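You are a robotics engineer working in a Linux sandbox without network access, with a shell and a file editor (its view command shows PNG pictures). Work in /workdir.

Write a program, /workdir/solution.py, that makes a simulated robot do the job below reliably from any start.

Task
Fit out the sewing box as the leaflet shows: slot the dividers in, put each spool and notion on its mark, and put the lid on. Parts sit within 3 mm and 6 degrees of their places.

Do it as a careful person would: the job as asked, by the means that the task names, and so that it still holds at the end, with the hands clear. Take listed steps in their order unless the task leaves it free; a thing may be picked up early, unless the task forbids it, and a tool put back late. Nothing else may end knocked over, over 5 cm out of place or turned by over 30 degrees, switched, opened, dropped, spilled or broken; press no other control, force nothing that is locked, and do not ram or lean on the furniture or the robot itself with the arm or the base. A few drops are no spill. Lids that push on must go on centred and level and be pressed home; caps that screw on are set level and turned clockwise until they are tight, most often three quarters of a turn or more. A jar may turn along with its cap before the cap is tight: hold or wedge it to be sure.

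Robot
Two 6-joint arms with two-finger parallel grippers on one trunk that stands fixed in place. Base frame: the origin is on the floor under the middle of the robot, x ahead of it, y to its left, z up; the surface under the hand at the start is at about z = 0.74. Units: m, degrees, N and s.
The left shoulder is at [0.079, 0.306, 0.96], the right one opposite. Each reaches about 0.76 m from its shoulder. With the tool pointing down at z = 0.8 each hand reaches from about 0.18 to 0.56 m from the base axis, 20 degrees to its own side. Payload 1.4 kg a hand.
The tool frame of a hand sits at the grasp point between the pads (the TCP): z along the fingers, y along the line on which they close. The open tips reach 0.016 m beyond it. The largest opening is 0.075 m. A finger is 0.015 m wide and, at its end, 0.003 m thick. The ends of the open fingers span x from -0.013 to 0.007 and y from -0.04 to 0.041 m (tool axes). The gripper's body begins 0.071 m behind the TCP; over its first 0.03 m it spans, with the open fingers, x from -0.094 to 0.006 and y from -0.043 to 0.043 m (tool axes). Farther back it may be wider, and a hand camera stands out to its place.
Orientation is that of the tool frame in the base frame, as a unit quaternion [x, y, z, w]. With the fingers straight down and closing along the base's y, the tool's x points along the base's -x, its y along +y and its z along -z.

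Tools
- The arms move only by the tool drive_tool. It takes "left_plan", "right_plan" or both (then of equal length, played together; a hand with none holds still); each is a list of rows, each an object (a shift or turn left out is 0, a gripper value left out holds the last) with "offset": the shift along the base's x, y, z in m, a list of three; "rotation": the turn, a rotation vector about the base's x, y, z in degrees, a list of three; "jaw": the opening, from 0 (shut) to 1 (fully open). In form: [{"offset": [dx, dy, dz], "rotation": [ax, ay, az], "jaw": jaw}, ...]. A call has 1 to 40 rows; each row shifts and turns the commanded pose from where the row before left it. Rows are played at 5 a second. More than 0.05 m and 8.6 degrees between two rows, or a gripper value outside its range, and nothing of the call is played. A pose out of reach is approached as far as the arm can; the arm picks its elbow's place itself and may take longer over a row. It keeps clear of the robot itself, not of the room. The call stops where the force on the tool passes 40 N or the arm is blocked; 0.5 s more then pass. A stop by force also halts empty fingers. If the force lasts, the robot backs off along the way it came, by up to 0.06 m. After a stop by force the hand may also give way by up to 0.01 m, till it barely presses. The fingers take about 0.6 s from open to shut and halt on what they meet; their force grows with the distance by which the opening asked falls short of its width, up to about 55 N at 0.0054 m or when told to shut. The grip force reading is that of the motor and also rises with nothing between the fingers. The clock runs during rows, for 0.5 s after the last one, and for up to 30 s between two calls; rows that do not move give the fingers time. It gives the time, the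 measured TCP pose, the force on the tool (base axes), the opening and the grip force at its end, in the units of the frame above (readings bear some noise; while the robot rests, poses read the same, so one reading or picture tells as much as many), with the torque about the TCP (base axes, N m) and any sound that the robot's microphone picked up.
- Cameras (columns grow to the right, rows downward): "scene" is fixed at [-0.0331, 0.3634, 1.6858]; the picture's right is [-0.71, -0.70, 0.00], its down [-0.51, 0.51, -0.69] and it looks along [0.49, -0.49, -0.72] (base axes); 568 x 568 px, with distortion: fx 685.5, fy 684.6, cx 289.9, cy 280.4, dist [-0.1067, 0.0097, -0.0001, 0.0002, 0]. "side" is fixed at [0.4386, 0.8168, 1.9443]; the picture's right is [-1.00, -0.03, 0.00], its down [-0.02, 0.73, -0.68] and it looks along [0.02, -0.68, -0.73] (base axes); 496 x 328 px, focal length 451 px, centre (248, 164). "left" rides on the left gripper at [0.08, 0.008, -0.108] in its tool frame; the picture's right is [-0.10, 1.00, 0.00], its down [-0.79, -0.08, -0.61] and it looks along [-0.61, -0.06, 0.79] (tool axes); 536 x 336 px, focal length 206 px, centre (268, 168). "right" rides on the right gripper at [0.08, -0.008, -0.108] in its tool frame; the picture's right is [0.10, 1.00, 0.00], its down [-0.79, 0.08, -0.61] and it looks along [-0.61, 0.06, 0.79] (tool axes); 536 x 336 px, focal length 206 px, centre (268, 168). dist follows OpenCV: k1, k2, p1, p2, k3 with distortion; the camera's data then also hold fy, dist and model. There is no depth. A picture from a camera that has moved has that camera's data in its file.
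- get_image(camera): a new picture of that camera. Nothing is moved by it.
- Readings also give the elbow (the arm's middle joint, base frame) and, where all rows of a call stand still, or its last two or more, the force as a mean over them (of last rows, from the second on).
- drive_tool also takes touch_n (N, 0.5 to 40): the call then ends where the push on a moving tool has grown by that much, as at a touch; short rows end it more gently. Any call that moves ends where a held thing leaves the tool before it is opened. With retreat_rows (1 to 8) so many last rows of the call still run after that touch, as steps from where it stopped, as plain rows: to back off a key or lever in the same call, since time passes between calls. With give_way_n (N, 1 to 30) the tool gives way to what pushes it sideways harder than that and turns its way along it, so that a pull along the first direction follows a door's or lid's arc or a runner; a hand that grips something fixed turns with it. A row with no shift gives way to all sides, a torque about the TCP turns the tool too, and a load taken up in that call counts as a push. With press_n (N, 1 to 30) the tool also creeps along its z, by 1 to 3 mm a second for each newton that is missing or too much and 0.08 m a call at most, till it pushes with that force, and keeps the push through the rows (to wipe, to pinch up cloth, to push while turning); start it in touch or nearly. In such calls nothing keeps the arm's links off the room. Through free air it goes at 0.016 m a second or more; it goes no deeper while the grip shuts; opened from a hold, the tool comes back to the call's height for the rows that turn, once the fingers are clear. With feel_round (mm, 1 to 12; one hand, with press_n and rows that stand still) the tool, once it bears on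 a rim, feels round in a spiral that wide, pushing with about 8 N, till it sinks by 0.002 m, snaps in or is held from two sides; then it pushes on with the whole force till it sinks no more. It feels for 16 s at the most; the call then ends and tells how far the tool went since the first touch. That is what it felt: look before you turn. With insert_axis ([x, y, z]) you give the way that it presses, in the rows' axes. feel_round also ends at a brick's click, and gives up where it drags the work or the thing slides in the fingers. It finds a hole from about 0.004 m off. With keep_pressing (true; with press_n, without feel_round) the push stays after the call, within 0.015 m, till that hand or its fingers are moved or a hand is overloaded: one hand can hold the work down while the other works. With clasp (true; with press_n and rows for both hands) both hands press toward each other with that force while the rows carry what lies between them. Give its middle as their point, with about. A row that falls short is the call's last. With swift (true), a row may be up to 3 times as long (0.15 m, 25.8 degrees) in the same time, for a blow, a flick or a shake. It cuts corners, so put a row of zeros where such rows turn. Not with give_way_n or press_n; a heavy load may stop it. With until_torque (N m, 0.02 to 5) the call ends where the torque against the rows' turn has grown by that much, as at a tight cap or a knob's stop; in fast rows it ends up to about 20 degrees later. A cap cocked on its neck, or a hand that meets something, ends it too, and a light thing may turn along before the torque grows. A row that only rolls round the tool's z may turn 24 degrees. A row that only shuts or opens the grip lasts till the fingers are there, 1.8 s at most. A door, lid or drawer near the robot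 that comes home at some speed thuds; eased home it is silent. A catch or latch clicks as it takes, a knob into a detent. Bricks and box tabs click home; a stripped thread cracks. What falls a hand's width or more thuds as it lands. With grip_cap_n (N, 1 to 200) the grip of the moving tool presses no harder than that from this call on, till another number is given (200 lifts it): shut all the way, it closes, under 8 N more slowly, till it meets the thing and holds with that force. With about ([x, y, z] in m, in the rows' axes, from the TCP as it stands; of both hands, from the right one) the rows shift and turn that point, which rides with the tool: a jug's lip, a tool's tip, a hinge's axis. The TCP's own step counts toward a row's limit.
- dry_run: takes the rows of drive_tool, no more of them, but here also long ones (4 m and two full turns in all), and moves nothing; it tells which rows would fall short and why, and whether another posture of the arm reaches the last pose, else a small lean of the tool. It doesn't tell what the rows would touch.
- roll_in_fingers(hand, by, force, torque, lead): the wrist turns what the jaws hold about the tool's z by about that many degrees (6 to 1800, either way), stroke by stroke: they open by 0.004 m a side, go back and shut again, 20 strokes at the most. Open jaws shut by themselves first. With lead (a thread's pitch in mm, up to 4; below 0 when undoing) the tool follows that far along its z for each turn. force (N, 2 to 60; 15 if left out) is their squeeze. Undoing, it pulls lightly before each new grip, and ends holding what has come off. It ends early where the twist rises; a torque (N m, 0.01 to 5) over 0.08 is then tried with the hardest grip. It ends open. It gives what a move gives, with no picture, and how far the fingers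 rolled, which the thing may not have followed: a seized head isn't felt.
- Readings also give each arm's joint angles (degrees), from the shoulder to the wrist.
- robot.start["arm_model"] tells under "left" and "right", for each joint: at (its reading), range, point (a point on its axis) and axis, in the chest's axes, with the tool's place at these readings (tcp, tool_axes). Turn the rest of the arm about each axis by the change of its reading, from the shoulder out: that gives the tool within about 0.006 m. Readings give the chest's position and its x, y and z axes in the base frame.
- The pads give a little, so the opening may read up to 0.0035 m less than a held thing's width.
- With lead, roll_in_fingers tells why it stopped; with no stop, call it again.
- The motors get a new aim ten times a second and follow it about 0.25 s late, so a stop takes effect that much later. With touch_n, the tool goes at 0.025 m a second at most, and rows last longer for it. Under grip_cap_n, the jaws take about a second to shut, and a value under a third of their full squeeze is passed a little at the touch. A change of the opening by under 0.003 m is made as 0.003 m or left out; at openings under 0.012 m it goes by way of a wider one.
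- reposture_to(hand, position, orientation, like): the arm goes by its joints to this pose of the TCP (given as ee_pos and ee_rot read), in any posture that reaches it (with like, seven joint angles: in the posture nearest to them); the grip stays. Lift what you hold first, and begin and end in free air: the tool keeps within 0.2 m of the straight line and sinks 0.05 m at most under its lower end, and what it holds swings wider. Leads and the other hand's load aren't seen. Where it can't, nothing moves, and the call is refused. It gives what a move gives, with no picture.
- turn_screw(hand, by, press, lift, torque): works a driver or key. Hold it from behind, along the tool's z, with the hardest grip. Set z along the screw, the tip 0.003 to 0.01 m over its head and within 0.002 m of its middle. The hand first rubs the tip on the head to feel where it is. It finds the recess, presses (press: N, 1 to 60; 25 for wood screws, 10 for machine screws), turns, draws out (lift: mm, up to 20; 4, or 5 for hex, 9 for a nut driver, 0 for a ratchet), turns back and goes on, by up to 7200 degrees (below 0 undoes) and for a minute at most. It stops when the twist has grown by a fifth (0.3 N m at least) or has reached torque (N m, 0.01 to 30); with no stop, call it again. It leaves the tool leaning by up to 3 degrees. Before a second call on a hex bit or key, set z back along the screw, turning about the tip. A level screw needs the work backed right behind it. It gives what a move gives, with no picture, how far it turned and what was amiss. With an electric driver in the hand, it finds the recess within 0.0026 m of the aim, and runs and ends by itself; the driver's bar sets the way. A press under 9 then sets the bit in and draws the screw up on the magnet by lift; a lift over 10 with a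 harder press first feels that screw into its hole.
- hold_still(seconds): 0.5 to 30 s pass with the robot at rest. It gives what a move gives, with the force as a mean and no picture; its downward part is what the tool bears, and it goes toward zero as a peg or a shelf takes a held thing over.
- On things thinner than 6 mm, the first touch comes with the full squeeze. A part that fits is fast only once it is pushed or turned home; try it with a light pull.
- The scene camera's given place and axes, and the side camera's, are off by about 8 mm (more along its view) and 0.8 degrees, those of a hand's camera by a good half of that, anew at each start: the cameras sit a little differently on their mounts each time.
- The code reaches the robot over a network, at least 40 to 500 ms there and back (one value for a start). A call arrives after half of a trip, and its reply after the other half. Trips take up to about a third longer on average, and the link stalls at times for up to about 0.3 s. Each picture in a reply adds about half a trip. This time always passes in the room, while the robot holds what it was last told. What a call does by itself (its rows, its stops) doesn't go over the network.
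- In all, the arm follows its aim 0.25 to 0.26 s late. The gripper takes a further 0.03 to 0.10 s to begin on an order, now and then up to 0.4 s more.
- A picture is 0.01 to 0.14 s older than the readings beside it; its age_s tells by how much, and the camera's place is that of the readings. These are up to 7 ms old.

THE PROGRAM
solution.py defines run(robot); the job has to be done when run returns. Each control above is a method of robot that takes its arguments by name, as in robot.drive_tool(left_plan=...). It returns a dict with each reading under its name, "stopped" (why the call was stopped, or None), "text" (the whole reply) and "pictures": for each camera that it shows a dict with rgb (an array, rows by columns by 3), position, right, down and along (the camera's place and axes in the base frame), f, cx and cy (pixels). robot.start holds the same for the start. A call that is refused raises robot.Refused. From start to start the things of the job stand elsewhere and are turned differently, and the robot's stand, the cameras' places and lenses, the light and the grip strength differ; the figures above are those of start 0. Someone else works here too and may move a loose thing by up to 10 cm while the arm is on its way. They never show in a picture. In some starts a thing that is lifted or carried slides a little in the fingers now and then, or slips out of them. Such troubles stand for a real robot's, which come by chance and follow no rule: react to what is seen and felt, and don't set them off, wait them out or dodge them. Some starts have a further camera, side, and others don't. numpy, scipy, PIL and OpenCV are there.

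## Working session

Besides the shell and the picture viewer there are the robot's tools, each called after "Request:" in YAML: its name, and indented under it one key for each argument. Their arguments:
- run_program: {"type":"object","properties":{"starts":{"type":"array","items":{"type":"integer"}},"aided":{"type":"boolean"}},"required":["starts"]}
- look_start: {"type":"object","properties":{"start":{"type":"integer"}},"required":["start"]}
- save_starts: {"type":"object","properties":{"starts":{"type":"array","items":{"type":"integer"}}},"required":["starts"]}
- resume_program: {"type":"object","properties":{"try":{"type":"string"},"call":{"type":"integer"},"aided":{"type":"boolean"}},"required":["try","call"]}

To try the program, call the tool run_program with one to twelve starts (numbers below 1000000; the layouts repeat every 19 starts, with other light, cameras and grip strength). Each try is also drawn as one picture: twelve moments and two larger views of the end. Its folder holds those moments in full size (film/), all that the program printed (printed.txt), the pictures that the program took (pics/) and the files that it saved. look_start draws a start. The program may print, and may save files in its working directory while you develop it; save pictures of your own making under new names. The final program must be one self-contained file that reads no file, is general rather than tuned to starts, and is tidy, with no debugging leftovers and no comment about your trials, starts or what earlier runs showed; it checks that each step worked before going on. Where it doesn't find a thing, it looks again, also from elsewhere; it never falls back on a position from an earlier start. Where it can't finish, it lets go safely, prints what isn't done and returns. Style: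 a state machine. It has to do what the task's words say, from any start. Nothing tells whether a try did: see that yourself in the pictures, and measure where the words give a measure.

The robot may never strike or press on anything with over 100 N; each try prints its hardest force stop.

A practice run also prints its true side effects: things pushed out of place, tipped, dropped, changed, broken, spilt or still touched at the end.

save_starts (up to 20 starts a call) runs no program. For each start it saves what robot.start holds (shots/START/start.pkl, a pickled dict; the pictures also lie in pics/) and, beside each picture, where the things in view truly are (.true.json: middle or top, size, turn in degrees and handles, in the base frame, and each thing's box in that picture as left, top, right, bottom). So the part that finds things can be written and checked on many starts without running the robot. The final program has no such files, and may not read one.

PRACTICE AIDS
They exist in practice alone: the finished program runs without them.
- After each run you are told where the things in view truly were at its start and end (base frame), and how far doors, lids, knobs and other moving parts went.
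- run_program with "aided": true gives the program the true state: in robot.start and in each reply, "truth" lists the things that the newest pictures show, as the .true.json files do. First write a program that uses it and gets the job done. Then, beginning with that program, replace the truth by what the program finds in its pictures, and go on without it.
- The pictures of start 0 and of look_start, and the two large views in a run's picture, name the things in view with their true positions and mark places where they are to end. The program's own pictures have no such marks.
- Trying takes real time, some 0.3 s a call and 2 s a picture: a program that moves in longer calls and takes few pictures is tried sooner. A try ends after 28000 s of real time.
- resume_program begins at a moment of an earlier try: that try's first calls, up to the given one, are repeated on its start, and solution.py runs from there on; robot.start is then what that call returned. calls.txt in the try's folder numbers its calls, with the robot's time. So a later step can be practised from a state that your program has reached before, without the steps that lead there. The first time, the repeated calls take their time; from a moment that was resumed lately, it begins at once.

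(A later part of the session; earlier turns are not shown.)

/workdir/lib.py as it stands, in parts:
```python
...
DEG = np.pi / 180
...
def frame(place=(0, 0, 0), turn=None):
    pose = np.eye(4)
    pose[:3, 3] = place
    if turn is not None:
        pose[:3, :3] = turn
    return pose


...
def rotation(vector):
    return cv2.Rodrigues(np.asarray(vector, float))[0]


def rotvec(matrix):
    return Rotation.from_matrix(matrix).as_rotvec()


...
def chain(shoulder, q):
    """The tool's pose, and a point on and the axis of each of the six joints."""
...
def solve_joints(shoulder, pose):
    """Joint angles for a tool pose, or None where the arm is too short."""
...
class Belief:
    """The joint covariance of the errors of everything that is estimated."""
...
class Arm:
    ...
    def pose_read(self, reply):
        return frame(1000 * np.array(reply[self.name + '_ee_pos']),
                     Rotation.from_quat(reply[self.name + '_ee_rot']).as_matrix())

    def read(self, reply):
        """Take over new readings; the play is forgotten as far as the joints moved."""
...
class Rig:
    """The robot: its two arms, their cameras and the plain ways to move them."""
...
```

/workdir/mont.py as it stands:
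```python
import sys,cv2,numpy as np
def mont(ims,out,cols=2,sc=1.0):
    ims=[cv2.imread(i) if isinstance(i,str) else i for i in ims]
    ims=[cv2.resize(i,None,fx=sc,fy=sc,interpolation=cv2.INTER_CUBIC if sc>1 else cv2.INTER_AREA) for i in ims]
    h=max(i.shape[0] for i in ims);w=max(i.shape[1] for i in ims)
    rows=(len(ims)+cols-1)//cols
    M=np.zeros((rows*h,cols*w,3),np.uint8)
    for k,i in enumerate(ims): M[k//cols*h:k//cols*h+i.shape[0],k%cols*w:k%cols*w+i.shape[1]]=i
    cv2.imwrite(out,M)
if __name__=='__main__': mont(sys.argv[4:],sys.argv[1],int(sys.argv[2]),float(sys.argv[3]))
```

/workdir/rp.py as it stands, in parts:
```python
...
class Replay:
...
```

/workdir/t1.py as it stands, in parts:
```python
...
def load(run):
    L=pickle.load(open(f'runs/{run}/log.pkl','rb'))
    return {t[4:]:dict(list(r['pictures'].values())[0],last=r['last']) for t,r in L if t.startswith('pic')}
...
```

```bash
cd /workdir; wc runs/012_start0/log.txt; grep -v '^     look' runs/012_start0/log.txt | cut -c1-170 | head -150
```

```text
 1614 10602 70700 runs/012_start0/log.txt
[0 t=0] SURVEY 
[18 t=32] CHOOSE 
   plan box spot 0.31 ('right', 24, array([ 0.8, 69. , 28.9]), 8)
[18 t=32] APPROACH box
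[25 t=77] GRASP box
   grasp miss [-2.1  1.9 -0.7]
   width 7.8 8 54.7
[29 t=84] CARRY box
[31 t=95] SET_DOWN box
[35 t=101] RELEASE box
[40 t=109] CHECK box
[41 t=109] CHOOSE 
   plan long divider final 1.25 ('right', 20, array([-57.8,   0. ,  29.3]), 28)
[41 t=109] APPROACH long divider
[47 t=122] GRASP long divider
   grasp miss [0.7 1.9 0.6]
   width 3.1 4 54.8
     follow long divider 46 0.64
[51 t=130] CARRY long divider
[53 t=143] INSERT long divider
   align [ 0.1  1.2 53.5  0.1  1.8 53.8]
   align [ 3.   0.5 32.8  3.   0.9 35.3]
   align [-0.8  1.  29.9 -0.7  0.2 29.6]
   align [-0.1  0.4 29.5 -0.1 -0.4 29.6]
   entered [ 3.9 -2.7 23.7  3.9 -1.3 26.4] [0.7 0.6 0.6]
   seen [ 3.8 -2.8 23.3  3.8 -1.9 27.1]
   align [-0.7  2.4 29.9 -0.7  3.4 30.1]
   align [ 0.3 -0.7 31.8  0.3  0.  31.5]
   align [-0.6 -0.7 31.  -0.5 -2.  30.7]
   align [-0.7  0.2 31.8 -0.7 -0.1 30.5]
   entered [ 1.3 -1.6 24.7  1.3 -1.  25.8] [-1.1 -2.2  2.9]
   seen [ 1.6 -1.6 24.9  1.5 -0.9 26.8]
   align [-2.4  2.8 28.5 -2.5  3.4 27.3]
   align [ 1.5 -1.7 33.8  1.6 -2.4 33.4]
   align [ 0.6 -0.7 32.7  0.6 -1.4 32.3]
   align [ 0.9  1.  32.7  0.8  1.8 32.6]
   align [ 0.2 -0.4 32.9  0.2  0.3 32.9]
   entered [ 0.9  0.7 21.2  0.9  0.8 23.1] [ 0.1 -1.   1.7]
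   seen [ 0.7 -0.1 20.4  0.6 -0.6 25.1]
   align [-1.9  0.8 30.5 -1.9  0.8 28.9]
   align [ 0.8  0.3 31.2  0.8  0.6 30.9]
   align [ 1.7 -0.8 32.2  1.7 -0.5 33.1]
   align [-0.7  0.1 31.8 -0.7  0.1 30.6]
   entered [ 1.9 -0.7 24.2  1.9 -0.7 25.5] [-0.3 -2.1  2. ]
   seen [ 2.3 -1.  24.   2.3 -0.4 27.4]
   align [-1.7  2.8 29.6 -1.7  3.1 27.8]
   align [ 0.7 -1.2 32.4  0.7 -1.2 32. ]
   align [ 0.6  0.6 32.3  0.5  0.9 32.2]
   align [ 0.1  0.  32.4  0.1  0.4 32.1]
   entered [ 0.  -0.3 20.8  0.  -0.2 21.7] [-0.4 -0.2  0.6]
   seen [ 0.1 -0.1 20.1  0.1 -0.2 22. ]
   down [-0.6 -0.1 -0.5 -0.6 -0.2  0. ] [-0.3  0.8  0.2]
[137 t=245] RELEASE long divider
[142 t=256] CHECK long divider
   misfit long divider 0.8 mm 1.6 deg [ 0.2 -0.2 -0.6]
[144 t=256] CHOOSE 
   plan long divider final 0.09 ('right', 20, array([-0.8,  0. , 29.9]), 8)
[144 t=256] APPROACH long divider
[151 t=272] GRASP long divider
   grasp miss [ 0.3 -0.1  1. ]
   width 3.1 4 55.1
[154 t=278] CARRY long divider
[156 t=288] INSERT long divider
   align [-0.4 -0.2 56.7 -0.4  0.3 55.8]
   align [ 1.3  0.9 33.4  1.3  0.7 33. ]
   align [ 1.7  0.6 30.9  1.7  0.6 30.9]
   align [-1.2  2.4 28.8 -1.2  2.6 28.1]
   align [-1.7 -1.3 30.9 -1.7 -1.5 30.4]
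   align [-0.5 -0.6 31.3 -0.5 -1.  31.4]
   align [-0.1 -0.8 31.8 -0.1 -1.3 32.1]
   align [ 0.   0.3 31.4  0.  -0.2 31.7]
   entered [ 2.3 -0.4 24.5  2.3 -0.3 25.7] [-0.4 -0.8  0.9]
   seen [ 2.  -0.5 24.   2.  -0.7 26.6]
   align [-0.   1.2 32.  -0.   1.1 30.5]
   align [ 1.3  0.2 29.5  1.3  0.2 29.9]
   align [-0.   1.  31.2 -0.   1.2 31.5]
   align [-1.6  1.1 32.4 -1.6  1.3 31.9]
   align [ 1.5 -1.2 33.5  1.5 -1.1 34.4]
   align [ 0.4 -1.1 32.2  0.4 -0.6 32. ]
   align [ 0.5 -1.  32.1  0.4 -0.7 31.9]
   align [-0.8 -0.3 31.4 -0.8  0.1 30.4]
   entered [-0.1  0.9 20.6 -0.1  0.1 20.8] [-0.7  0.1  0.2]
   seen [-0.1  0.8 19.6 -0.1 -0.6 21.5]
   down [ 0.4  0.9 -1.1  0.4 -0.5  0.5] [0.1 0.2 1.5]
[213 t=356] RELEASE long divider
[218 t=367] CHECK long divider
   misfit long divider 1.6 mm 0.6 deg [ 0.7 -1.  -1. ]
[220 t=367] CHOOSE 
   plan long divider final 0.09 ('right', 20, array([-0.8,  0. , 29.9]), 8)
[220 t=367] APPROACH long divider
[227 t=383] GRASP long divider
   grasp miss [-0.7 -0.4  0.5]
   width 3.1 4 55.2
[230 t=389] CARRY long divider
[232 t=398] INSERT long divider
   align [-0.1  0.3 55.8 -0.1  0.4 56.6]
   align [ 1.1  0.3 34.1  1.1  0.5 34.2]
   align [ 0.4  1.1 31.3  0.4  1.2 30.8]
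   align [ 0.8  0.4 30.8  0.7  0.6 30.6]
   align [-0.2  0.3 31.4 -0.2  0.5 30.5]
   entered [-0.1 -0.1 21.9 -0.1  0.1 21.6] [ 0.5 -0.4  0.2]
   seen [-0.4 -0.3 21.1 -0.4 -0.5 21.5]
   down [-0.7 -0.2 -1.3 -0.7 -0.4 -0.5] [-0.6 -0.3  2.3]
[252 t=422] RELEASE long divider
[257 t=432] CHECK long divider
   misfit long divider 1.5 mm 2.6 deg [ 0.9  0.6 -1.1]
[259 t=432] CHOOSE 
   plan long divider final 0.09 ('right', 20, array([-0.8,  0. , 29.9]), 8)
[259 t=432] APPROACH long divider
[266 t=448] GRASP long divider
   grasp miss [ 1.2 -0.8  0.7]
   width 3.1 4 54.8
[270 t=455] CARRY long divider
[272 t=465] INSERT long divider
   align [ 0.4 -0.8 56.7  0.4 -1.3 56.9]
   align [-0.1 -0.2 33.5 -0.1 -0.5 33.2]
   entered [-0.8  0.5 19.4 -0.8  0.8 19.5] [1.  0.4 0.2]
   seen [ 0.2  0.6 17.3  0.2  0.3 19.8]
   down [-0.4  0.7  0.2 -0.4  0.  -0.6] [ 0.1 -0.8  1.1]
[283 t=477] RELEASE long divider
[288 t=488] CHECK long divider
   misfit long divider 1.4 mm 1.1 deg [ 0.5 -0.4 -1.1]
[290 t=488] CHOOSE 
   plan first short divider final inf None
   plan first short divider final inf None
   plan first short divider final inf None
   plan first short divider final inf None
[290 t=488] CHOOSE 
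   plan second short divider final inf None
   plan second short divider final inf None
   plan second short divider final inf None
   plan second short divider final inf None
[290 t=488] CHOOSE 
   plan yellow spool final 0.00 ('right', 44.8, array([-1. , -0.3, 42.9]), 10)
[290 t=488] APPROACH yellow spool
[297 t=508] GRASP yellow spool
   grasp miss [-0.2  0.2  0.2]
   width 27.7 28.8 20.6
[300 t=515] CARRY yellow spool
[301 t=522] INSERT yellow spool
   align [ 2.3  1.2 58.9  2.3  1.2 58.9]
   align [-2.   0.2 35.  -2.   0.2 35. ]
   align [-1.7  0.2 33.7 -1.7  0.2 33.7]
   align [ 0.8  1.  34.5  0.8  1.  34.5]
   entered [ 1.6  0.1 22.8  1.6  0.1 22.8] [0.  0.4 0.7]
   seen [ 1.4  0.7 22.8  1.4  0.7 22.8]
   down [ 1.3 -0.3 -0.9  1.3 -0.3 -0.9] [0.6 1.  0.1]
[312 t=537] RELEASE yellow spool
[317 t=546] CHECK yellow spool
   misfit yellow spool 0.7 mm 1.2 deg [-0.3  0.9 -0.3]
```

View /workdir/runs/012_start0/film.png

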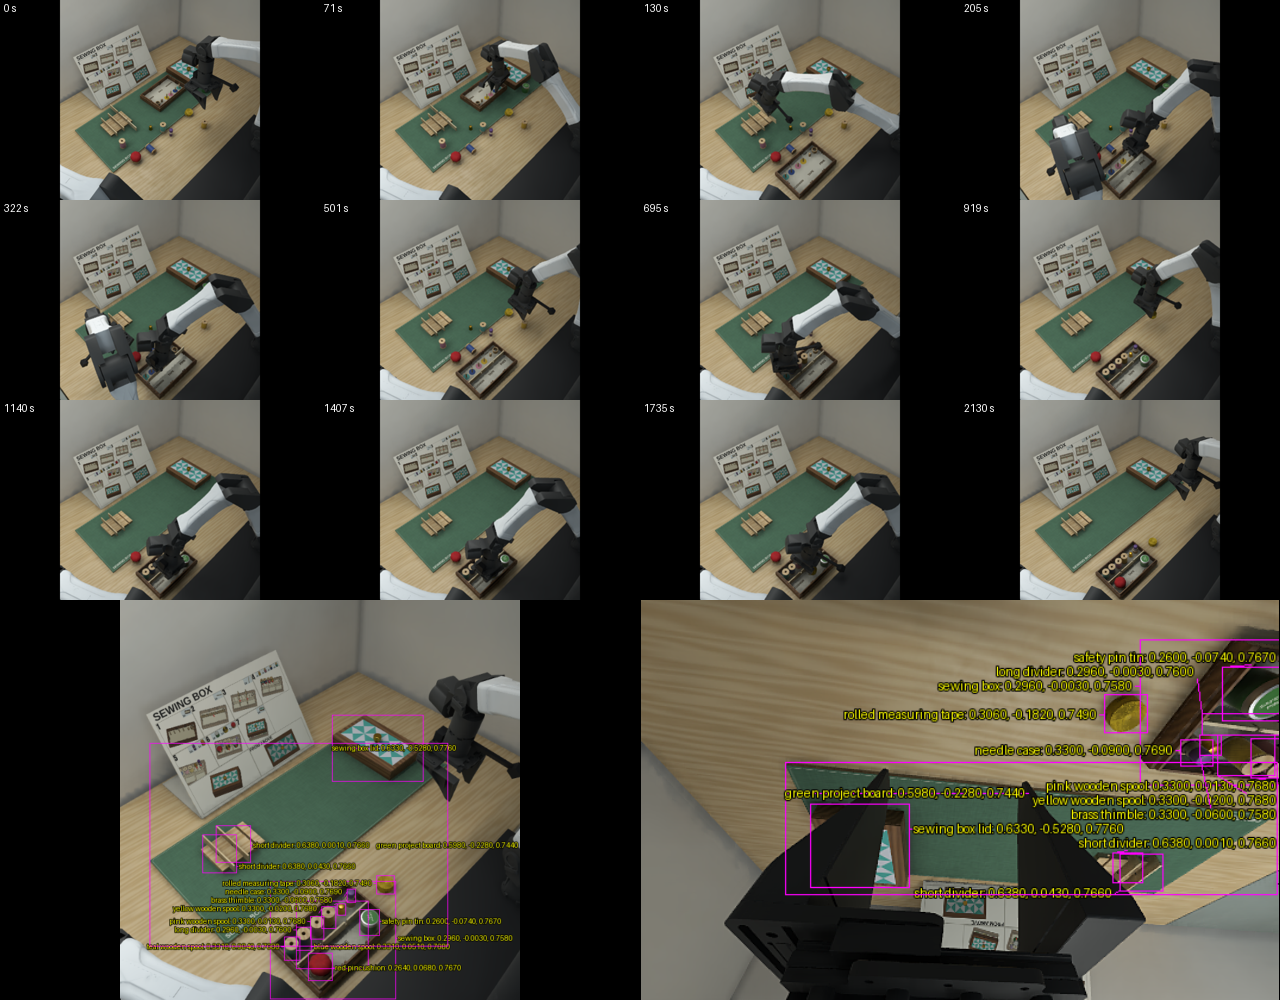

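```bash
cd /workdir; grep -v '^     look' runs/012_start0/log.txt | cut -c1-150 | sed -n '150,2000p' | grep -v -E 'CARRY|RELEASE|CHECK|CHOOSE|GRASP|INSERT' | sed -E 's/\[ *([-0-9.]+ +[-0-9.]+ +[-0-9.]+) +\1\]/[\1]/' | awk '/measuring tape/{t++} {if(t<3||t>1000) print}' | head -120; grep -n -E 'plan|misfit|!!|sound' runs/012_start0/log.txt | tail -22 | cut -c1-160
```

```text
   misfit yellow spool 0.7 mm 1.2 deg [-0.3  0.9 -0.3]
   plan pink spool final 0.15 ('left', 44.8, array([-1.9,  0.7, 42.6]), 20)
[318 t=546] APPROACH pink spool
   grasp miss [-1.2  2.6  0.2]
   width 27.7 28.8 20.9
   align [-0.2  3.5 57.4]
   align [-0.2  0.2 34.5]
   entered [-0.3 -0.3 23.9] [ 0.5 -1.  -0.2]
   seen [-0.4 -0.6 22.9]
   down [-0.8  0.4  1.3] [-0.7  0.9  2.8]
   down [-0.6  0.4  1.1] [-1.2  1.5  5.9]
   misfit pink spool 1.5 mm 0.7 deg [-1.1  0.2  0.6]
   plan blue spool spot 2.16 ('right', 44.8, array([-4.6, -0. ,  4.2]), 130)
[345 t=601] APPROACH blue spool
   grasp miss [-0.2  0.2  1. ]
   width 27.7 28.8 22.3
[356 t=636] SET_DOWN blue spool
     follow long divider 100 0.63
   plan blue spool final 0.00 ('right', 44.8, array([-0.1, -1. ,  2.1]), 170)
[367 t=653] APPROACH blue spool
   grasp miss [-0.7  0.4  0.2]
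   width 27.7 28.8 20.7
   align [1.8 -2.6 55.5]
   align [1.7  1.7 35.3]
   align [-0.3 -0.7 35.3]
   entered [-0.7 -0.3 24.5] [0.5 0.6 0.4]
   seen [-0.3 -0.9 24.1]
   down [-0.1  0.  -1.  -0.1  0.  -1. ] [0.  0.  0.9]
   misfit blue spool 0.5 mm 1.1 deg [ 0.4 -0.2 44.5]
   plan teal spool final 0.04 ('right', 44.8, array([-0.9, -0.5, 42.9]), 10)
[392 t=701] APPROACH teal spool
   grasp miss [-1.4  2.  -0.3]
   width 27.7 28.8 22.3
   align [ 2.2 -1.5 58.   2.2 -1.5 58. ]
   align [1.2  2.5 38.9]
   align [-1.4  1.7 32.4]
   align [-0.4  0.2 33.  -0.4  0.2 33. ]
   entered [-0.1 -0.7 23.3] [-0.5  1.4  0.4]
   seen [-1.  -0.7 23.8]
   down [-0.4 -1.  -1.1] [ 1.  -0.2  2. ]
   misfit teal spool 0.9 mm 0.8 deg [ 0.6  0.5 -0.7]
   plan needle case final 0.04 ('right', 32.4, array([-0.9, -0.5, 43.9]), 10)
[420 t=750] APPROACH needle case
   grasp miss [-0.1  0.9  0.3]
   width 15.7 16.4 16.9
     follow long divider 85 0.76
   align [2.6 -0.9 46.1]
   align [-0.6  0.2 26.  -0.6  0.2 26. ]
   entered [ 0.2  0.2 11.   0.2  0.2 11. ] [ 0.2 -0.9  0.4]
   seen [-0.2  0.  11.3]
   down [ 0.9  0.2 -1.   0.9  0.2 -1. ] [-0.2  0.3  1.3]
   misfit needle case 1.2 mm 0.1 deg [-0.9  0.3 -0.7]
   plan thimble final 0.58 ('right', 32, array([-3.1, -1.4, 23.9]), 20)
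[443 t=795] APPROACH thimble
   grasp miss [0.9 1.4 1.1]
   width 16.8 16 12.9
     follow long divider 62 0.55
     follow long divider 61 0.55
     follow thimble 35 0.63
   align [2.3 -1.1 46.6]
   align [-0.4  0.4 25.1]
   entered [1.5  0.3 13.8] [-0.4  0.3  0.4]
   seen [1.3 -0.3 13.9]
   down [1.7  0.2 -0.3] [-0.6  0.5  0.5]
   misfit thimble 1.1 mm 1.4 deg [-1.2 -0.3  0.4]
   plan pin tin final 0.00 ('right', 55, array([-0.9,  0.5, 40.9]), 10)
[467 t=840] APPROACH pin tin
   grasp miss [ 0.3  0.4 -1. ]
   width 38.1 39 16.6
   align [0.2 -0.9 55.5]
   align [-1.7  0.9 34.9]
   align [-1.2  0.7 30.9]
   entered [2.9 -0.3 21.6] [0.6 0.4 0.2]
   seen [2.9 -0.3 21.9]
   down [0.6 0.8 0.5] [ 0.1 -0.2  2.9]
   misfit pin tin 2.1 mm 0.2 deg [-0.5 -2.   0.1]
   plan measuring tape final 0.45 ('right', 53.4, array([-1.7, -0. , 23.8]), 10)
[493 t=894] APPROACH measuring tape
1296:   !! None t: 1843.0
1313:   !! None t: 1856.8
1323:   !! None t: 1858.9
1338:   !! None t: 1869.9
1348:   !! None t: 1872.2
1365:   !! None t: 1885.2
1375:   !! None t: 1887.5
1394:   plan measuring tape final 0.45 ('right', 53.4, array([-1.6, -0.6, 23.8]), 10)
1412:   !! None t: 1947.1
1422:   !! None t: 1949.2
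1439:   !! None t: 1962.8
1449:   !! None t: 1964.8
1464:   !! None t: 1975.5
1474:   !! None t: 1977.5
1491:   !! None t: 1991.5
1501:   !! None t: 1993.5
1518:   !! None t: 2007.9
1528:   !! None t: 2010.0
1545:   !! None t: 2023.8
1555:   !! None t: 2025.9
1574:   plan pincushion final 0.62 ('left', 62, array([ 0.,  0., 29.]), 0)
1612:   misfit pincushion 1.2 mm 0.9 deg [ 0.1  0.8 -0.7]
```

```bash
cd /workdir; n=$(grep -n 'APPROACH measuring tape' runs/012_start0/log.txt | head -1 | cut -d: -f1); sed -n "$n,+48p" runs/012_start0/log.txt | cut -c1-150; grep -c 'look' runs/012_start0/log.txt;  grep look runs/012_start0/log.txt | head -24 | cut -c1-140; ls runs/012_start0 runs/012_start0/pics | head -20; du -sh runs/012_start0; df -h /workdir | tail -1; cat rp.py
```

```text
[493 t=894] APPROACH measuring tape
     look [('measuring tape', 78, 0.03)]
     follow measuring tape 75 0.07
     follow measuring tape 77 0.08
[496 t=903] CHOOSE 
   plan measuring tape final 0.45 ('right', 53.4, array([-1.6, -0.6, 23.8]), 10)
[496 t=903] APPROACH measuring tape
     look [('measuring tape', 75, 0.58)]
     look [('measuring tape', 83, 0.62)]
     look [('measuring tape', 86, 0.73)]
[502 t=912] GRASP measuring tape
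   grasp miss [-0.1 -0.5  1. ]
   width 37.0 37.4 16.3
     look [('measuring tape', 77, 0.72)]
[505 t=919] CARRY measuring tape
[506 t=926] INSERT measuring tape
     look [('box', 477, 0.78), ('measuring tape', 72, 0.64)]
   align [-2.5 -0.9 57.9 -2.5 -0.9 57.9]
     look [('box', 471, 0.79), ('measuring tape', 81, 0.6)]
   align [-1.8  0.3 34.3 -1.8  0.3 34.3]
     look [('box', 476, 0.8), ('measuring tape', 80, 0.57)]
   align [ 0.   0.1 31.8  0.   0.1 31.8]
   entered [ 0.5  1.2 20.1  0.5  1.2 20.1] [ 1.2  0.4 -0.4]
     look [('box', 468, 0.8), ('measuring tape', 73, 0.72)]
   seen [ 0.8  1.  20.5  0.8  1.  20.5]
   !! None t: 938.1
left_ee_pos: [0.279, 0.3751, 0.9491]
left_ee_rot: [-0.008, 0.998, -0.004, 0.06]
left_force: [-0.2, -0.6, 0.3]
left_ft_torque: [0.01, 0.02, 0.01]
left_grip_width: 0.0748
left_grip_force: 0.1
left_joint angles: [-17.6, -5.3, 0.0, 115.9, 63.0, 87.6, -16.
     look [('box', 443, 0.79), ('measuring tape', 80, 0.6)]
   down [1.3 0.6 8.8 1.3 0.6 8.8] [ 0.1 -0.1  0.6]
   !! None t: 940.4
left_ee_pos: [0.279, 0.3751, 0.9491]
left_ee_rot: [-0.008, 0.998, -0.004, 0.06]
left_force: [0.4, 0.7, 0.1]
left_ft_torque: [-0.05, 0.01, 0.0]
left_grip_width: 0.0748
left_grip_force: 0.1
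left_joint angles: [-17.6, -5.3, 0.0, 115.9, 63.0, 87.6, -16.6]
     look [('box', 442, 0.79), ('measuring tape', 79, 0.59)]
   down [1.2 0.6 8.8 1.2 0.6 8.8] [-0.4  0.4 -0.1]
     look [('box', 468, 0.81), ('measuring tape', 78, 0.71)]
   align [-2.2 -3.  27.3 -2.2 -3.  27.3]
     look [('box', 469, 0.8), ('measuring tape', 80, 0.62)]
   align [-1.8 -1.  31.6 -1.8 -1.  31.6]
476
     look [('box', 489, 0.95)]
     look [('box', 501, 0.91)]
     look [('box', 432, 0.94)]
     look [('box', 494, 0.88)]
     look [('box', 481, 0.84)]
     look [('box', 481, 0.81)]
     look [('box', 650, 0.93)]
     look [('long divider', 68, 0.76)]
     look [('long divider', 70, 0.56)]
     look [('long divider', 51, 0.63)]
     look [('long divider', 41, 0.32)]
     look [('box', 1096, 0.84), ('long divider', 88, 0.64)]
     look [('box', 1075, 0.82), ('long divider', 104, 0.8)]
     look [('box', 1078, 0.83), ('long divider', 109, 0.77)]
     look [('box', 1077, 0.82), ('long divider', 102, 0.8)]
     look [('box', 1061, 0.83), ('long divider', 92, 0.68)]
     look [('box', 1085, 0.83), ('long divider', 100, 0.82)]
     look [('box', 1082, 0.83), ('long divider', 99, 0.83)]
     look [('box', 1083, 0.83), ('long divider', 97, 0.82)]
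     look [('box', 1085, 0.85), ('long divider', 99, 0.84)]
     look [('box', 1061, 0.8), ('long divider', 92, 0.75)]
     look [('box', 1081, 0.83), ('long divider', 99, 0.84)]
     look [('box', 1091, 0.82), ('long divider', 98, 0.88)]
     look [('box', 1084, 0.82), ('long divider', 98, 0.88)]
runs/012_start0:
calls.txt
film
film.png
log.txt
pics
printed.txt
rec.pkl
solution.py

runs/012_start0/pics:
000_left.json
000_left.png
000_right.json
000_right.png
000_scene.json
000_scene.png
000_side.json
000_side.png
003_left.json
265M	runs/012_start0
/dev/vda        252G  2.7G   79G   4% /
import pickle,glob,cv2,numpy as np,json
np.set_printoptions(precision=2,suppress=True,linewidth=170)
def unpack(r):
    r=dict(r); r['pictures']={k:dict(p,rgb=cv2.imdecode(p['rgb'],1)) for k,p in r.get('pictures',{}).items()}; return r
def folder(run): return sorted(glob.glob(f'/workdir/runs/*{run}'))[-1]
class Done(BaseException): pass
class Replay:
    offline=True
    class Refused(Exception): pass
    def __init__(s,run):
        s.all=pickle.load(open(folder(run)+'/rec.pkl','rb')); s.start=unpack(s.all[0][2]); s.i=0
    @property
    def log(s): return s.all[:s.i+1]
    def __getattr__(s,n):
        def call(**k):
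            s.i+=1
            if s.i>=len(s.all): raise Done('end')
            if s.all[s.i][0]!=n or (n=='get_image' and k!=s.all[s.i][1]): raise Done(f'diverged at {s.i}')
            return unpack(s.all[s.i][2])
        return call
def start(i): return pickle.load(open(f'/workdir/shots/{i}/start.pkl','rb'))
```

```bash
cd /workdir; cat > t_q.py <<'E'
import rp,sys,numpy as np
R=rp.Replay('012_start0')
n=0
for i,(name,k,r) in enumerate(R.all):
    if name=='drive_tool' and 'out of reach' in r['text']:
        t=r['text']; print(i,[l for l in t.split('\n') if not l.split(':')[0].startswith(('left_','right_','chest'))], r['right_joint angles'],r['right_ee_pos'],r['right_elbow']); n+=1
        if n>1: break
print(R.all[0][2]['arm_model']['right'])
E
python t_q.py
```

```text
514 ['t: 938.1', "right hand out of reach, approached as far as the arm can: row 4 (row 4: the arm would meet the robot's body; short by 0.003 m and 0.0 degrees)", "right joints allow a turn about the tool's z of: [60.0, 0.0]"] [56.6, 31.6, 0.0, 111.7, 26.3, 99.2, 54.8] [0.2573, 0.0161, 0.7801] [0.1469, -0.1681, 1.1849]
516 ['t: 940.4', "right hand out of reach, approached as far as the arm can: row 2 (row 2: the arm would meet the robot's body; short by 0.005 m and 0.0 degrees)", "right joints allow a turn about the tool's z of: [60.0, 0.0]"] [56.7, 31.6, 0.0, 111.7, 26.3, 99.2, 54.8] [0.2571, 0.0162, 0.7801] [0.1469, -0.1681, 1.1849]
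{'at': [8.26, 2.86, 0.0, 103.89, 72.72, 89.64, 8.36], 'range': [[-148.0, 173.0], [-88.0, 118.0], [0.0, 0.0], [2.0, 175.0], [-88.0, 88.0], [2.0, 178.0], [-118.0, 118.0]], 'point': [[0.06, -0.3, -0.0409], [0.0798, -0.2971, 0.0], [0.0798, -0.2971, 0.0], [0.0928, -0.2952, 0.2637], [0.3421, -0.259, 0.2505], [0.3819, -0.2533, 0.1769], [0.3431, -0.2587, 0.1412]], 'axis': [[0.0, 0.0, 1.0], [-0.1436, 0.9896, 0.0], [0.0, 0.0, 0.0], [-0.1436, 0.9896, 0.0], [-0.1436, 0.9896, 0.0], [-0.9896, -0.1436, -0.0093], [0.0083, 0.0075, -0.9999]], 'slides': [False, False, False, False, False, False, False], 'tcp': [0.3002, -0.2576, 0.0099], 'tool_axes': [[-1.0, 0.0018, -0.0083], [0.0017, 1.0, 0.0075], [0.0083, 0.0075, -0.9999]]}
```

```bash
cd /workdir; export OMP_NUM_THREADS=1 OPENBLAS_NUM_THREADS=1; cat > f_fric.py <<'E'
from ds import *
import pickle
def table(run,name='right'):
    R=rp.Replay(run); b=Belief(); rig=Rig(R,b); arm=getattr(rig,name); aim=arm.aim.copy(); out=[]; q0=arm.joints
    for i,(n,k,r) in enumerate(R.all):
        if n!='drive_tool': continue
        path=[solve_joints(arm.shoulder,aim)]
        for row in k.get(name+'_plan',[]):
            aim=frame(aim[:3,3]+1000*np.array(row['offset']),rotation(np.array(row['rotation'])*DEG)@aim[:3,:3]); path.append(solve_joints(arm.shoulder,aim))
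        arm.read(r); bad=bool(r['stopped']) or 'out of reach' in r['text']
        if bad and name+'_plan' in k: aim=arm.pose_read(r)
        if name+'_plan' in k: out.append(dict(i=i,path=path,q0=q0,q=arm.joints,bad=bad,f=arm.force,t=r['t'],raw=r[name+'_joint angles'],w=arm.width))
        q0=arm.joints
    return out
if __name__=='__main__':
    T=table('012_start0'); pickle.dump(T,open('v/fric.pkl','wb'))
    np.set_printoptions(precision=2,suppress=True,linewidth=200,formatter={'float':lambda x:'%5.2f'%x})
    for d in T:
        if 52<d['i']<137: print(d['i'],len(d['path'])-1,'dc',(d['path'][-1]-d['path'][0])/DEG,'dq',(d['q']-d['q0'])/DEG,'lead',(d['path'][-1]-d['q'])/DEG)
E
python f_fric.py
```

```text
56 5 dc [ 0.40  2.35  2.47 -5.77  0.99  0.31] dq [ 0.33  2.50  2.48 -6.01  0.50  0.08] lead [-0.10  0.27 -0.02 -0.14  0.19 -0.04]
59 4 dc [ 0.22 -0.25  0.81 -0.79  1.17 -0.04] dq [ 0.13 -0.00  0.84 -0.69  1.10 -0.05] lead [-0.01  0.03 -0.04 -0.23  0.26 -0.03]
62 4 dc [ 0.32 -0.60  0.45 -0.58  0.55 -0.08] dq [ 0.22 -0.21  0.39 -0.71  0.54  0.20] lead [ 0.09 -0.36  0.02 -0.10  0.27 -0.30]
65 7 dc [ 0.29  1.40  1.23 -3.08  0.46 -0.09] dq [ 0.47  0.63  1.15 -3.34  0.45 -0.29] lead [-0.09  0.41  0.10  0.16  0.29 -0.11]
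68 2 dc [ 0.09 -0.41 -0.10 -0.16 -0.29  0.11] dq [-0.03 -0.04 -0.04  0.06  0.02  0.13] lead [ 0.03  0.04  0.04 -0.06 -0.02 -0.13]
69 4 dc [ 0.02 -1.37 -1.02  3.65  0.34 -0.04] dq [-0.20 -1.16 -0.68  3.42 -0.14 -0.19] lead [ 0.25 -0.17 -0.31  0.17  0.46  0.01]
72 4 dc [ 0.08 -0.17 -0.16 -0.17  0.56  0.19] dq [ 0.03  0.03 -0.54  0.31  0.45 -0.12] lead [ 0.31 -0.37  0.07 -0.30  0.56  0.32]
75 4 dc [ 0.09 -0.22  0.42 -0.45  0.15  0.28] dq [ 0.25 -0.24  0.59 -0.85  0.63  0.61] lead [ 0.14 -0.36 -0.11  0.10  0.08 -0.01]
78 4 dc [ 0.01 -0.00 -0.18  0.40 -0.37 -0.26] dq [ 0.11 -0.01 -0.23  0.62 -0.11 -0.18] lead [ 0.04 -0.34 -0.05 -0.12 -0.18 -0.09]
81 8 dc [-0.04  1.96  1.12 -3.35 -0.25 -0.02] dq [-0.11  1.11  0.76 -2.52 -0.35 -0.26] lead [ 0.11  0.51  0.31 -0.94 -0.08  0.15]
84 2 dc [-0.11 -0.51 -0.31  0.94  0.08 -0.15] dq [-0.08 -0.07  0.04  0.17 -0.04 -0.10] lead [ 0.08  0.07 -0.04 -0.17  0.04  0.10]
85 4 dc [ 0.13 -1.13 -0.80  2.35  0.25  0.28] dq [ 0.03 -0.69 -0.31  2.05 -0.03  0.12] lead [ 0.18 -0.37 -0.53  0.13  0.32  0.26]
88 4 dc [ 0.11 -0.39 -0.27 -0.16  0.31  0.20] dq [ 0.26 -0.48 -0.82  0.27  0.58  0.38] lead [ 0.03 -0.29  0.02 -0.30  0.04  0.08]
91 4 dc [-0.21  0.10  0.53 -0.37 -0.46 -0.27] dq [-0.10 -0.04  0.45 -0.42 -0.04 -0.01] lead [-0.08 -0.15  0.10 -0.25 -0.38 -0.18]
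94 4 dc [-0.21  0.17  0.08  0.03 -0.46 -0.27] dq [-0.12  0.07 -0.07  0.42 -0.57 -0.39] lead [-0.17 -0.05  0.25 -0.64 -0.26 -0.06]
97 4 dc [-0.19  0.13  0.20 -0.47  0.09  0.02] dq [-0.34 -0.08  0.12 -0.17 -0.14 -0.29] lead [-0.02  0.16  0.34 -0.94 -0.03  0.24]
100 9 dc [ 0.06  2.21  1.13 -3.44  0.11  0.26] dq [-0.05  1.75  1.24 -3.28 -0.45  0.27] lead [ 0.10  0.63  0.23 -1.10  0.53  0.24]
103 2 dc [-0.10 -0.63 -0.23  1.10 -0.53 -0.24] dq [-0.03 -0.16  0.20 -0.03 -0.01 -0.03] lead [ 0.03  0.16 -0.20  0.03  0.01  0.03]
104 4 dc [ 0.60 -1.39 -1.86  3.98  1.15  0.07] dq [ 0.39 -1.03 -1.82  4.11  0.99  0.04] lead [ 0.24 -0.19 -0.24 -0.10  0.18  0.06]
107 4 dc [ 0.20 -0.40  0.33 -0.72  0.13  0.16] dq [ 0.32 -0.10 -0.06 -0.38  0.08  0.14] lead [ 0.12 -0.49  0.15 -0.45  0.23  0.08]
110 4 dc [-0.09 -0.26  0.31 -0.26  0.07 -0.04] dq [-0.09 -0.33  0.27 -0.53 -0.05  0.01] lead [ 0.11 -0.43  0.19 -0.18  0.35  0.03]
113 4 dc [-0.12  0.05  0.11  0.19  0.02 -0.04] dq [-0.00 -0.04  0.17  0.27  0.35 -0.14] lead [-0.00 -0.34  0.12 -0.25  0.02  0.13]
116 8 dc [-0.10  2.09  0.92 -3.12 -0.36  0.02] dq [-0.04  1.31  0.58 -2.39 -0.47  0.15] lead [-0.07  0.44  0.47 -0.98  0.13  0.00]
119 2 dc [ 0.07 -0.44 -0.47  0.98 -0.13 -0.00] dq [ 0.08 -0.04  0.01  0.00 -0.08  0.10] lead [-0.08  0.04 -0.01 -0.00  0.08 -0.10]
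120 4 dc [ 0.04 -1.14 -1.08  3.05  0.66 -0.04] dq [ 0.05 -0.76 -0.86  3.06  0.40 -0.10] lead [-0.10 -0.34 -0.23 -0.01  0.33 -0.05]
123 4 dc [-0.06 -0.36  0.00 -0.47  0.12 -0.02] dq [ 0.04 -0.44 -0.07 -0.55  0.43 -0.05] lead [-0.20 -0.26 -0.16  0.07  0.02 -0.01]
126 4 dc [-0.18  0.09  0.11  0.07 -0.44 -0.04] dq [-0.11  0.05 -0.08  0.37 -0.35  0.08] lead [-0.28 -0.22  0.03 -0.24 -0.06 -0.14]
129 4 dc [-0.14  0.08  0.16 -0.32  0.00 -0.05] dq [-0.18  0.03 -0.01  0.04 -0.08 -0.18] lead [-0.23 -0.17  0.21 -0.60  0.02 -0.01]
132 8 dc [ 0.02  2.09  1.12 -3.36  0.04  0.11] dq [-0.10  1.74  1.23 -3.30 -0.15 -0.02] lead [-0.11  0.18  0.10 -0.66  0.20  0.11]
135 9 dc [ 0.26  4.32  0.87 -4.79  0.37  0.10] dq [ 0.24  3.92  1.01 -4.61  0.31  0.03] lead [-0.09  0.57 -0.04 -0.84  0.26  0.17]
```

```bash
cd /workdir; export OMP_NUM_THREADS=1 OPENBLAS_NUM_THREADS=1; cat > f_fric2.py <<'E'
import pickle,numpy as np,cv2
DEG=np.pi/180
T=pickle.load(open('v/fric.pkl','rb'))
T=[d for d in T if not d['bad'] and all(p is not None for p in d['path']) and abs(d['f']).max()<2.5 and 2<len(d['path'])<14 and d['q'][0]>.6]
print(len(T))
X=np.array([(d['path'][-1]-d['q0'])/DEG for d in T]); Y=np.array([(d['path'][-1]-d['q'])/DEG for d in T])
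im=np.full((640,1260,3),255,np.uint8)
for j in range(6):
    ox,oy=210+420*(j%3),160+320*(j//3)
    cv2.line(im,(ox-200,oy),(ox+200,oy),(0,0,0)); cv2.line(im,(ox,oy-150),(ox,oy+150),(0,0,0))
    for g in (-1,-.5,.5,1): cv2.line(im,(ox-200,int(oy-g*130)),(ox+200,int(oy-g*130)),(220,220,220))
    for g in (-2,-1,1,2): cv2.line(im,(ox+g*60,oy-150),(ox+g*60,oy+150),(220,220,220))
    for x,y in zip(X[:,j],Y[:,j]): cv2.circle(im,(int(ox+np.clip(x,-3.3,3.3)*60),int(oy-y*130)),2,(200,0,0),-1)
    cv2.putText(im,f'j{j}',(ox-200,oy-130),0,.6,(0,0,255))
cv2.imwrite('v/a.png',im)
E
python f_fric2.py
```

```text
362
```

View /workdir/v/a.png

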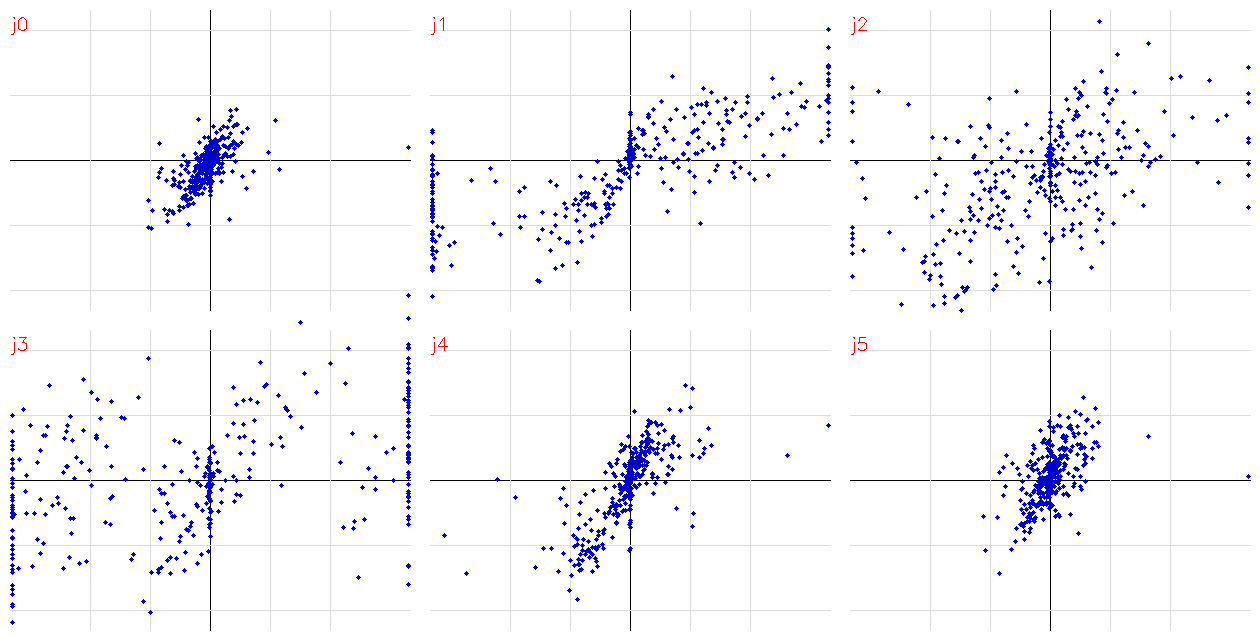

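```bash
cd /workdir; export OMP_NUM_THREADS=1 OPENBLAS_NUM_THREADS=1; cat > f_fric3.py <<'E'
import pickle,numpy as np,cv2
np.set_printoptions(precision=2,suppress=True,linewidth=200)
DEG=np.pi/180
A=pickle.load(open('v/fric.pkl','rb'))
ok=lambda d: not d['bad'] and all(p is not None for p in d['path'])
I=[i for i in range(6,len(A)) if all(ok(d) for d in A[i-3:i+1]) and abs(A[i]['f']).max()<2.5 and 2<len(A[i]['path'])<14 and A[i]['q'][0]>.6]
lead=lambda d:(d['path'][-1]-d['q'])/DEG
for j in range(6):
    Y=np.array([lead(A[i])[j] for i in I]); x=np.array([(A[i]['path'][-1]-A[i]['q0'])[j]/DEG for i in I])
    xp=np.array([(A[i-1]['path'][-1]-A[i-1]['q0'])[j]/DEG for i in I])
    P=np.array([[lead(A[i-k])[j] for k in (1,2,3)] for i in I]); q=np.array([A[i]['q'][j]/DEG for i in I])
    F=np.c_[np.tanh(x/.4),np.tanh(x/2),np.tanh(xp/.4),P,np.ones(len(I))]
    c=np.linalg.lstsq(F,Y,rcond=None)[0]; r=Y-F@c
    best=sorted((-abs((r*np.exp(2j*np.pi*q*f)).mean())*2,1/f) for f in np.arange(.1,6,.005))[:1]
    print(j,len(I),'now %.2f'%(Y-P[:,0]).std(),'lead %.2f'%Y.std(),'fit %.2f'%r.std(),c,np.array(best))
# repeated zero moves: does the arm creep?
for d,p in zip(A[1:],A):
    if ok(d) and ok(p) and abs(d['path'][-1]-d['path'][0]).max()<1e-6 and d['i']<500: print(d['i'],lead(p),'->',lead(d))
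E
python f_fric3.py | head -34
```

```text
0 282 now 0.11 lead 0.15 fit 0.09 [ 0.13 -0.02 -0.02  0.39  0.15 -0.   -0.01] [[-0.04  6.67]]
1 282 now 0.49 lead 0.32 fit 0.18 [ 0.24  0.1  -0.01  0.16  0.03  0.02 -0.03] [[-0.07  4.76]]
2 282 now 0.36 lead 0.40 fit 0.28 [ 0.08  0.16 -0.05  0.5   0.01  0.17 -0.07] [[-0.11  5.  ]]
3 282 now 0.47 lead 0.43 fit 0.34 [ 0.21 -0.04  0.    0.41 -0.05  0.17  0.08] [[-0.11  0.4 ]]
4 282 now 0.20 lead 0.30 fit 0.14 [ 0.23  0.15 -0.02  0.31  0.01  0.15 -0.01] [[-0.05  0.46]]
5 282 now 0.17 lead 0.20 fit 0.14 [ 0.2  -0.07 -0.04  0.24  0.2   0.08  0.02] [[-0.06  2.22]]
27 [ 0.06  0.17 -0.55  0.33 -0.04 -0.03] -> [ 0.02  0.08 -0.25  0.2  -0.13 -0.23]
31 [ 0.03 -0.76  0.26  0.45 -0.64  0.05] -> [ 0.03 -0.77  0.26  0.47 -0.64  0.05]
37 [-0.06 -0.13  0.08  0.04 -0.11  0.12] -> [-0.13 -0.08 -0.19  0.26 -0.24  0.06]
40 [-0.03 -0.04 -0.7   0.26 -0.2   0.09] -> [ 0.17  0.06 -0.29 -0.    0.16  0.17]
49 [ 0.01  0.79 -0.98  0.46 -0.05  0.05] -> [-0.03  0.73 -0.94  0.56 -0.15 -0.07]
139 [ 0.02  0.1  -0.12  0.13  0.12 -0.02] -> [ 0.04  0.11 -0.14  0.13  0.12 -0.01]
142 [-0.07  0.21 -0.6   0.19  0.09 -0.06] -> [-0.    0.23 -0.12 -0.17  0.11 -0.1 ]
152 [-0.02  0.41  0.01 -0.03  0.24 -0.23] -> [-0.    0.08  0.37 -0.55  0.11 -0.2 ]
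215 [ 0.01  0.04  0.06 -0.33  0.05  0.09] -> [-0.03  0.04  0.08 -0.36  0.04  0.05]
218 [-0.   -0.42  0.52 -0.8   0.02  0.09] -> [ 0.06 -0.26  0.5  -0.67  0.21  0.12]
228 [ 0.11  0.23  0.21 -0.23  0.17  0.19] -> [ 0.08  0.23 -0.04  0.11  0.03  0.17]
254 [-0.02  0.06 -0.02 -0.04 -0.   -0.02] -> [-0.09  0.04  0.09 -0.13 -0.02 -0.09]
257 [ 0.04 -0.07 -0.3   0.02 -0.04  0.06] -> [ 0.04  0.02 -0.14 -0.24 -0.04  0.14]
268 [ 0.02  0.31 -0.16 -0.04  0.21  0.12] -> [ 0.09  0.35 -0.21  0.11  0.34  0.42]
285 [-0.03  0.03  0.   -0.03 -0.01 -0.03] -> [-0.04  0.04 -0.01 -0.02 -0.01 -0.04]
288 [ 0.09 -0.16 -0.14 -0.14  0.1   0.09] -> [ 0.14 -0.04  0.17 -0.57  0.11  0.14]
298 [-0.14  0.57 -0.45  0.24 -0.03 -0.34] -> [-0.01  0.36 -0.45  0.35  0.12 -0.22]
314 [-0.08  0.05 -0.1   0.13 -0.07 -0.11] -> [ 0.03  0.05 -0.08  0.07  0.11 -0.03]
317 [ 0.15  0.14 -0.89  0.55  0.12 -0.03] -> [ 0.02  0.24 -0.96  0.61  0.05 -0.04]
353 [-0.07  0.71 -0.71  0.3  -0.02  0.02] -> [-0.02  0.64 -0.63  0.34  0.04  0.2 ]
363 [-0.08  0.05 -0.01 -0.3   0.03 -0.03] -> [-0.06  0.1  -0.1  -0.21  0.04 -0.14]
366 [-0.12  0.02 -0.14 -0.13 -0.05 -0.1 ] -> [ 0.01  0.02 -0.35  0.04  0.09  0.09]
374 [ 0.24  0.52 -0.12  0.06  0.03  0.17] -> [ 0.35  0.26 -0.17 -0.08  0.17  0.22]
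388 [-0.15  0.    0.05 -0.06 -0.03 -0.05] -> [-0.09  0.01  0.04 -0.05 -0.01  0.01]
391 [-0.03 -0.62  0.56 -0.3   0.04  0.06] -> [-0.09 -0.59  0.61 -0.33 -0.12  0.02]
400 [ 0.12  0.31  0.13 -0.19 -0.16 -0.01] -> [ 0.22  0.2   0.06 -0.07  0.13  0.17]
416 [-0.06  0.08 -0.13  0.05 -0.02 -0.06] -> [-0.06  0.08 -0.13  0.05 -0.02 -0.06]
419 [-0.03 -0.63  0.44 -0.28 -0.03 -0.09] -> [ 0.04 -0.34  0.37 -0.43  0.33  0.01]
```

```bash
cd /workdir; export OMP_NUM_THREADS=1 OPENBLAS_NUM_THREADS=1; cat > f_fric4.py <<'E'
from ds import *
import pickle
np.set_printoptions(precision=2,suppress=True,linewidth=200,formatter={'float':lambda x:'%5.2f'%x})
A=pickle.load(open('v/fric.pkl','rb')); sh=np.array([60,-300,960.])
raw=np.array([d['raw'] for d in A]); q=np.array([d['q'] for d in A])/DEG
r=np.c_[raw[:,[0,1,3,4]],90-raw[:,5],raw[:,6]]
print((r-q).mean(0),(r-q).std(0),np.diff(r-q,axis=0).std(0)/1.41, (np.c_[r[:,4]+q[:,4]]).std())
P=lambda q:chain(sh,q)[0]
for d in A:
    if 52<d['i']<137 :
        a,b,c,e=P(d['path'][0]),P(d['path'][-1]),P(d['q0']),P(d['q'])
        print(d['i'],'dc',b[:3,3]-a[:3,3],rotvec(b[:3,:3]@a[:3,:3].T)/DEG,'lead',b[:3,3]-e[:3,3],rotvec(b[:3,:3]@e[:3,:3].T)/DEG)
E
python f_fric4.py | head -34
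```

```text
[-0.00 -0.00  0.00 -0.00 -0.63  0.00] [ 0.04  0.05  0.07  0.08 18.20  0.06] [ 0.04  0.05  0.07  0.07  5.93  0.05] 0.05776836187677297
56 dc [ 0.69  0.26 -18.62] [-0.01 -1.16 -0.26] lead [ 0.85 -0.80 -1.45] [-0.21 -0.05 -0.14]
59 dc [ 0.20 -2.68 -1.76] [-0.63 -0.92 -0.23] lead [ 1.45  0.22  0.18] [-0.01 -0.36 -0.09]
62 dc [ 0.31  0.76  1.97] [ 0.14 -0.91  0.16] lead [ 1.26  0.69  2.05] [ 0.11 -0.65  0.24]
65 dc [-0.22  0.31 -9.77] [ 0.00 -0.66  0.17] lead [-0.66 -2.60 -3.12] [-0.65  0.24 -0.12]
68 dc [ 0.66  2.60  3.12] [ 0.65 -0.24  0.12] lead [-0.20  0.10 -0.30] [-0.01 -0.04  0.16]
69 dc [-2.22 -3.35  7.57] [-1.10  0.68 -0.09] lead [ 1.18  1.45  1.97] [-0.09 -0.50  0.05]
72 dc [ 2.30  0.77  1.73] [-0.00 -0.61 -0.32] lead [ 0.78  1.32  2.00] [ 0.08 -0.62 -0.21]
75 dc [-0.65 -0.33 -0.11] [ 0.10 -0.14 -0.22] lead [ 0.43  1.29  2.39] [ 0.20 -0.32  0.11]
78 dc [-0.90  0.51  0.45] [ 0.07  0.26  0.39] lead [ 0.73  1.70  2.44] [ 0.46 -0.30  0.20]
81 dc [ 0.03  0.70 -11.89] [ 0.35 -0.04  0.08] lead [-0.64  0.80 -3.05] [ 0.15  0.04  0.02]
84 dc [ 0.64 -0.80  3.05] [-0.15 -0.04 -0.02] lead [ 0.20  0.80  0.00] [ 0.08 -0.08 -0.02]
85 dc [-0.95 -0.62  6.94] [-0.43  0.29 -0.22] lead [ 2.65  2.98  4.24] [ 0.35 -0.63 -0.18]
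88 dc [ 2.53  2.31  3.62] [ 0.39 -0.68 -0.20] lead [ 1.18  1.29  1.96] [ 0.37 -0.39 -0.06]
91 dc [-1.62 -1.67 -2.37] [ 0.09  0.34  0.22] lead [ 0.17  0.92  0.89] [ 0.44 -0.07  0.24]
94 dc [-0.65 -0.73 -1.22] [ 0.08  0.35  0.23] lead [ 0.92  0.49  0.07] [ 0.47 -0.18 -0.00]
97 dc [ 1.16 -0.90 -1.11] [ 0.03 -0.14 -0.25] lead [ 0.58  0.68 -1.24] [ 0.34 -0.17 -0.21]
100 dc [-0.30 -0.01 -13.34] [ 0.01 -0.00 -0.21] lead [ 1.28  0.07 -3.39] [-0.16 -0.38 -0.34]
103 dc [-1.28 -0.07  3.39] [ 0.16  0.38  0.34] lead [ 0.50  0.70 -0.10] [ 0.00  0.00  0.00]
104 dc [ 0.20  0.66 10.77] [-1.26 -0.16  0.05] lead [ 1.10  2.46  2.27] [ 0.26 -0.47  0.12]
107 dc [ 0.43  1.69  1.70] [ 0.48 -0.57  0.00] lead [ 1.34  1.45  2.67] [ 0.41 -0.67 -0.05]
110 dc [ 0.30 -0.85  0.43] [ 0.10 -0.22 -0.09] lead [ 0.53  0.11  1.70] [ 0.07 -0.50 -0.06]
113 dc [-0.56 -1.66 -1.02] [-0.26  0.21 -0.09] lead [ 0.67  0.65  1.69] [ 0.32 -0.28 -0.12]
116 dc [ 0.10  0.71 -11.98] [ 0.31  0.16  0.03] lead [ 0.17 -0.94 -3.40] [-0.04 -0.13 -0.13]
119 dc [-0.17  0.94  3.40] [ 0.04  0.13  0.13] lead [ 0.60 -0.50 -0.20] [-0.08 -0.08 -0.03]
120 dc [-0.01 -2.42  7.26] [-1.01  0.16 -0.21] lead [ 2.99  0.68  2.86] [ 0.18 -0.64 -0.20]
123 dc [ 2.55  1.48  2.66] [ 0.50 -0.68 -0.09] lead [ 2.04  0.16  2.13] [ 0.23 -0.27 -0.20]
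126 dc [-0.98 -0.77 -0.97] [ 0.10  0.45  0.04] lead [ 2.16 -0.10  1.46] [ 0.33 -0.33 -0.13]
129 dc [ 0.64 -0.60 -0.78] [ 0.05 -0.09 -0.09] lead [ 2.09 -0.01  0.78] [ 0.38 -0.42 -0.23]
132 dc [ 0.03  0.07 -12.76] [ 0.08 -0.08 -0.09] lead [ 1.92  0.16 -0.68] [ 0.14 -0.35 -0.29]
135 dc [-0.19  0.58 -22.58] [-0.50  0.10  0.02] lead [ 2.23  0.44 -2.16] [ 0.06 -0.30 -0.35]
```

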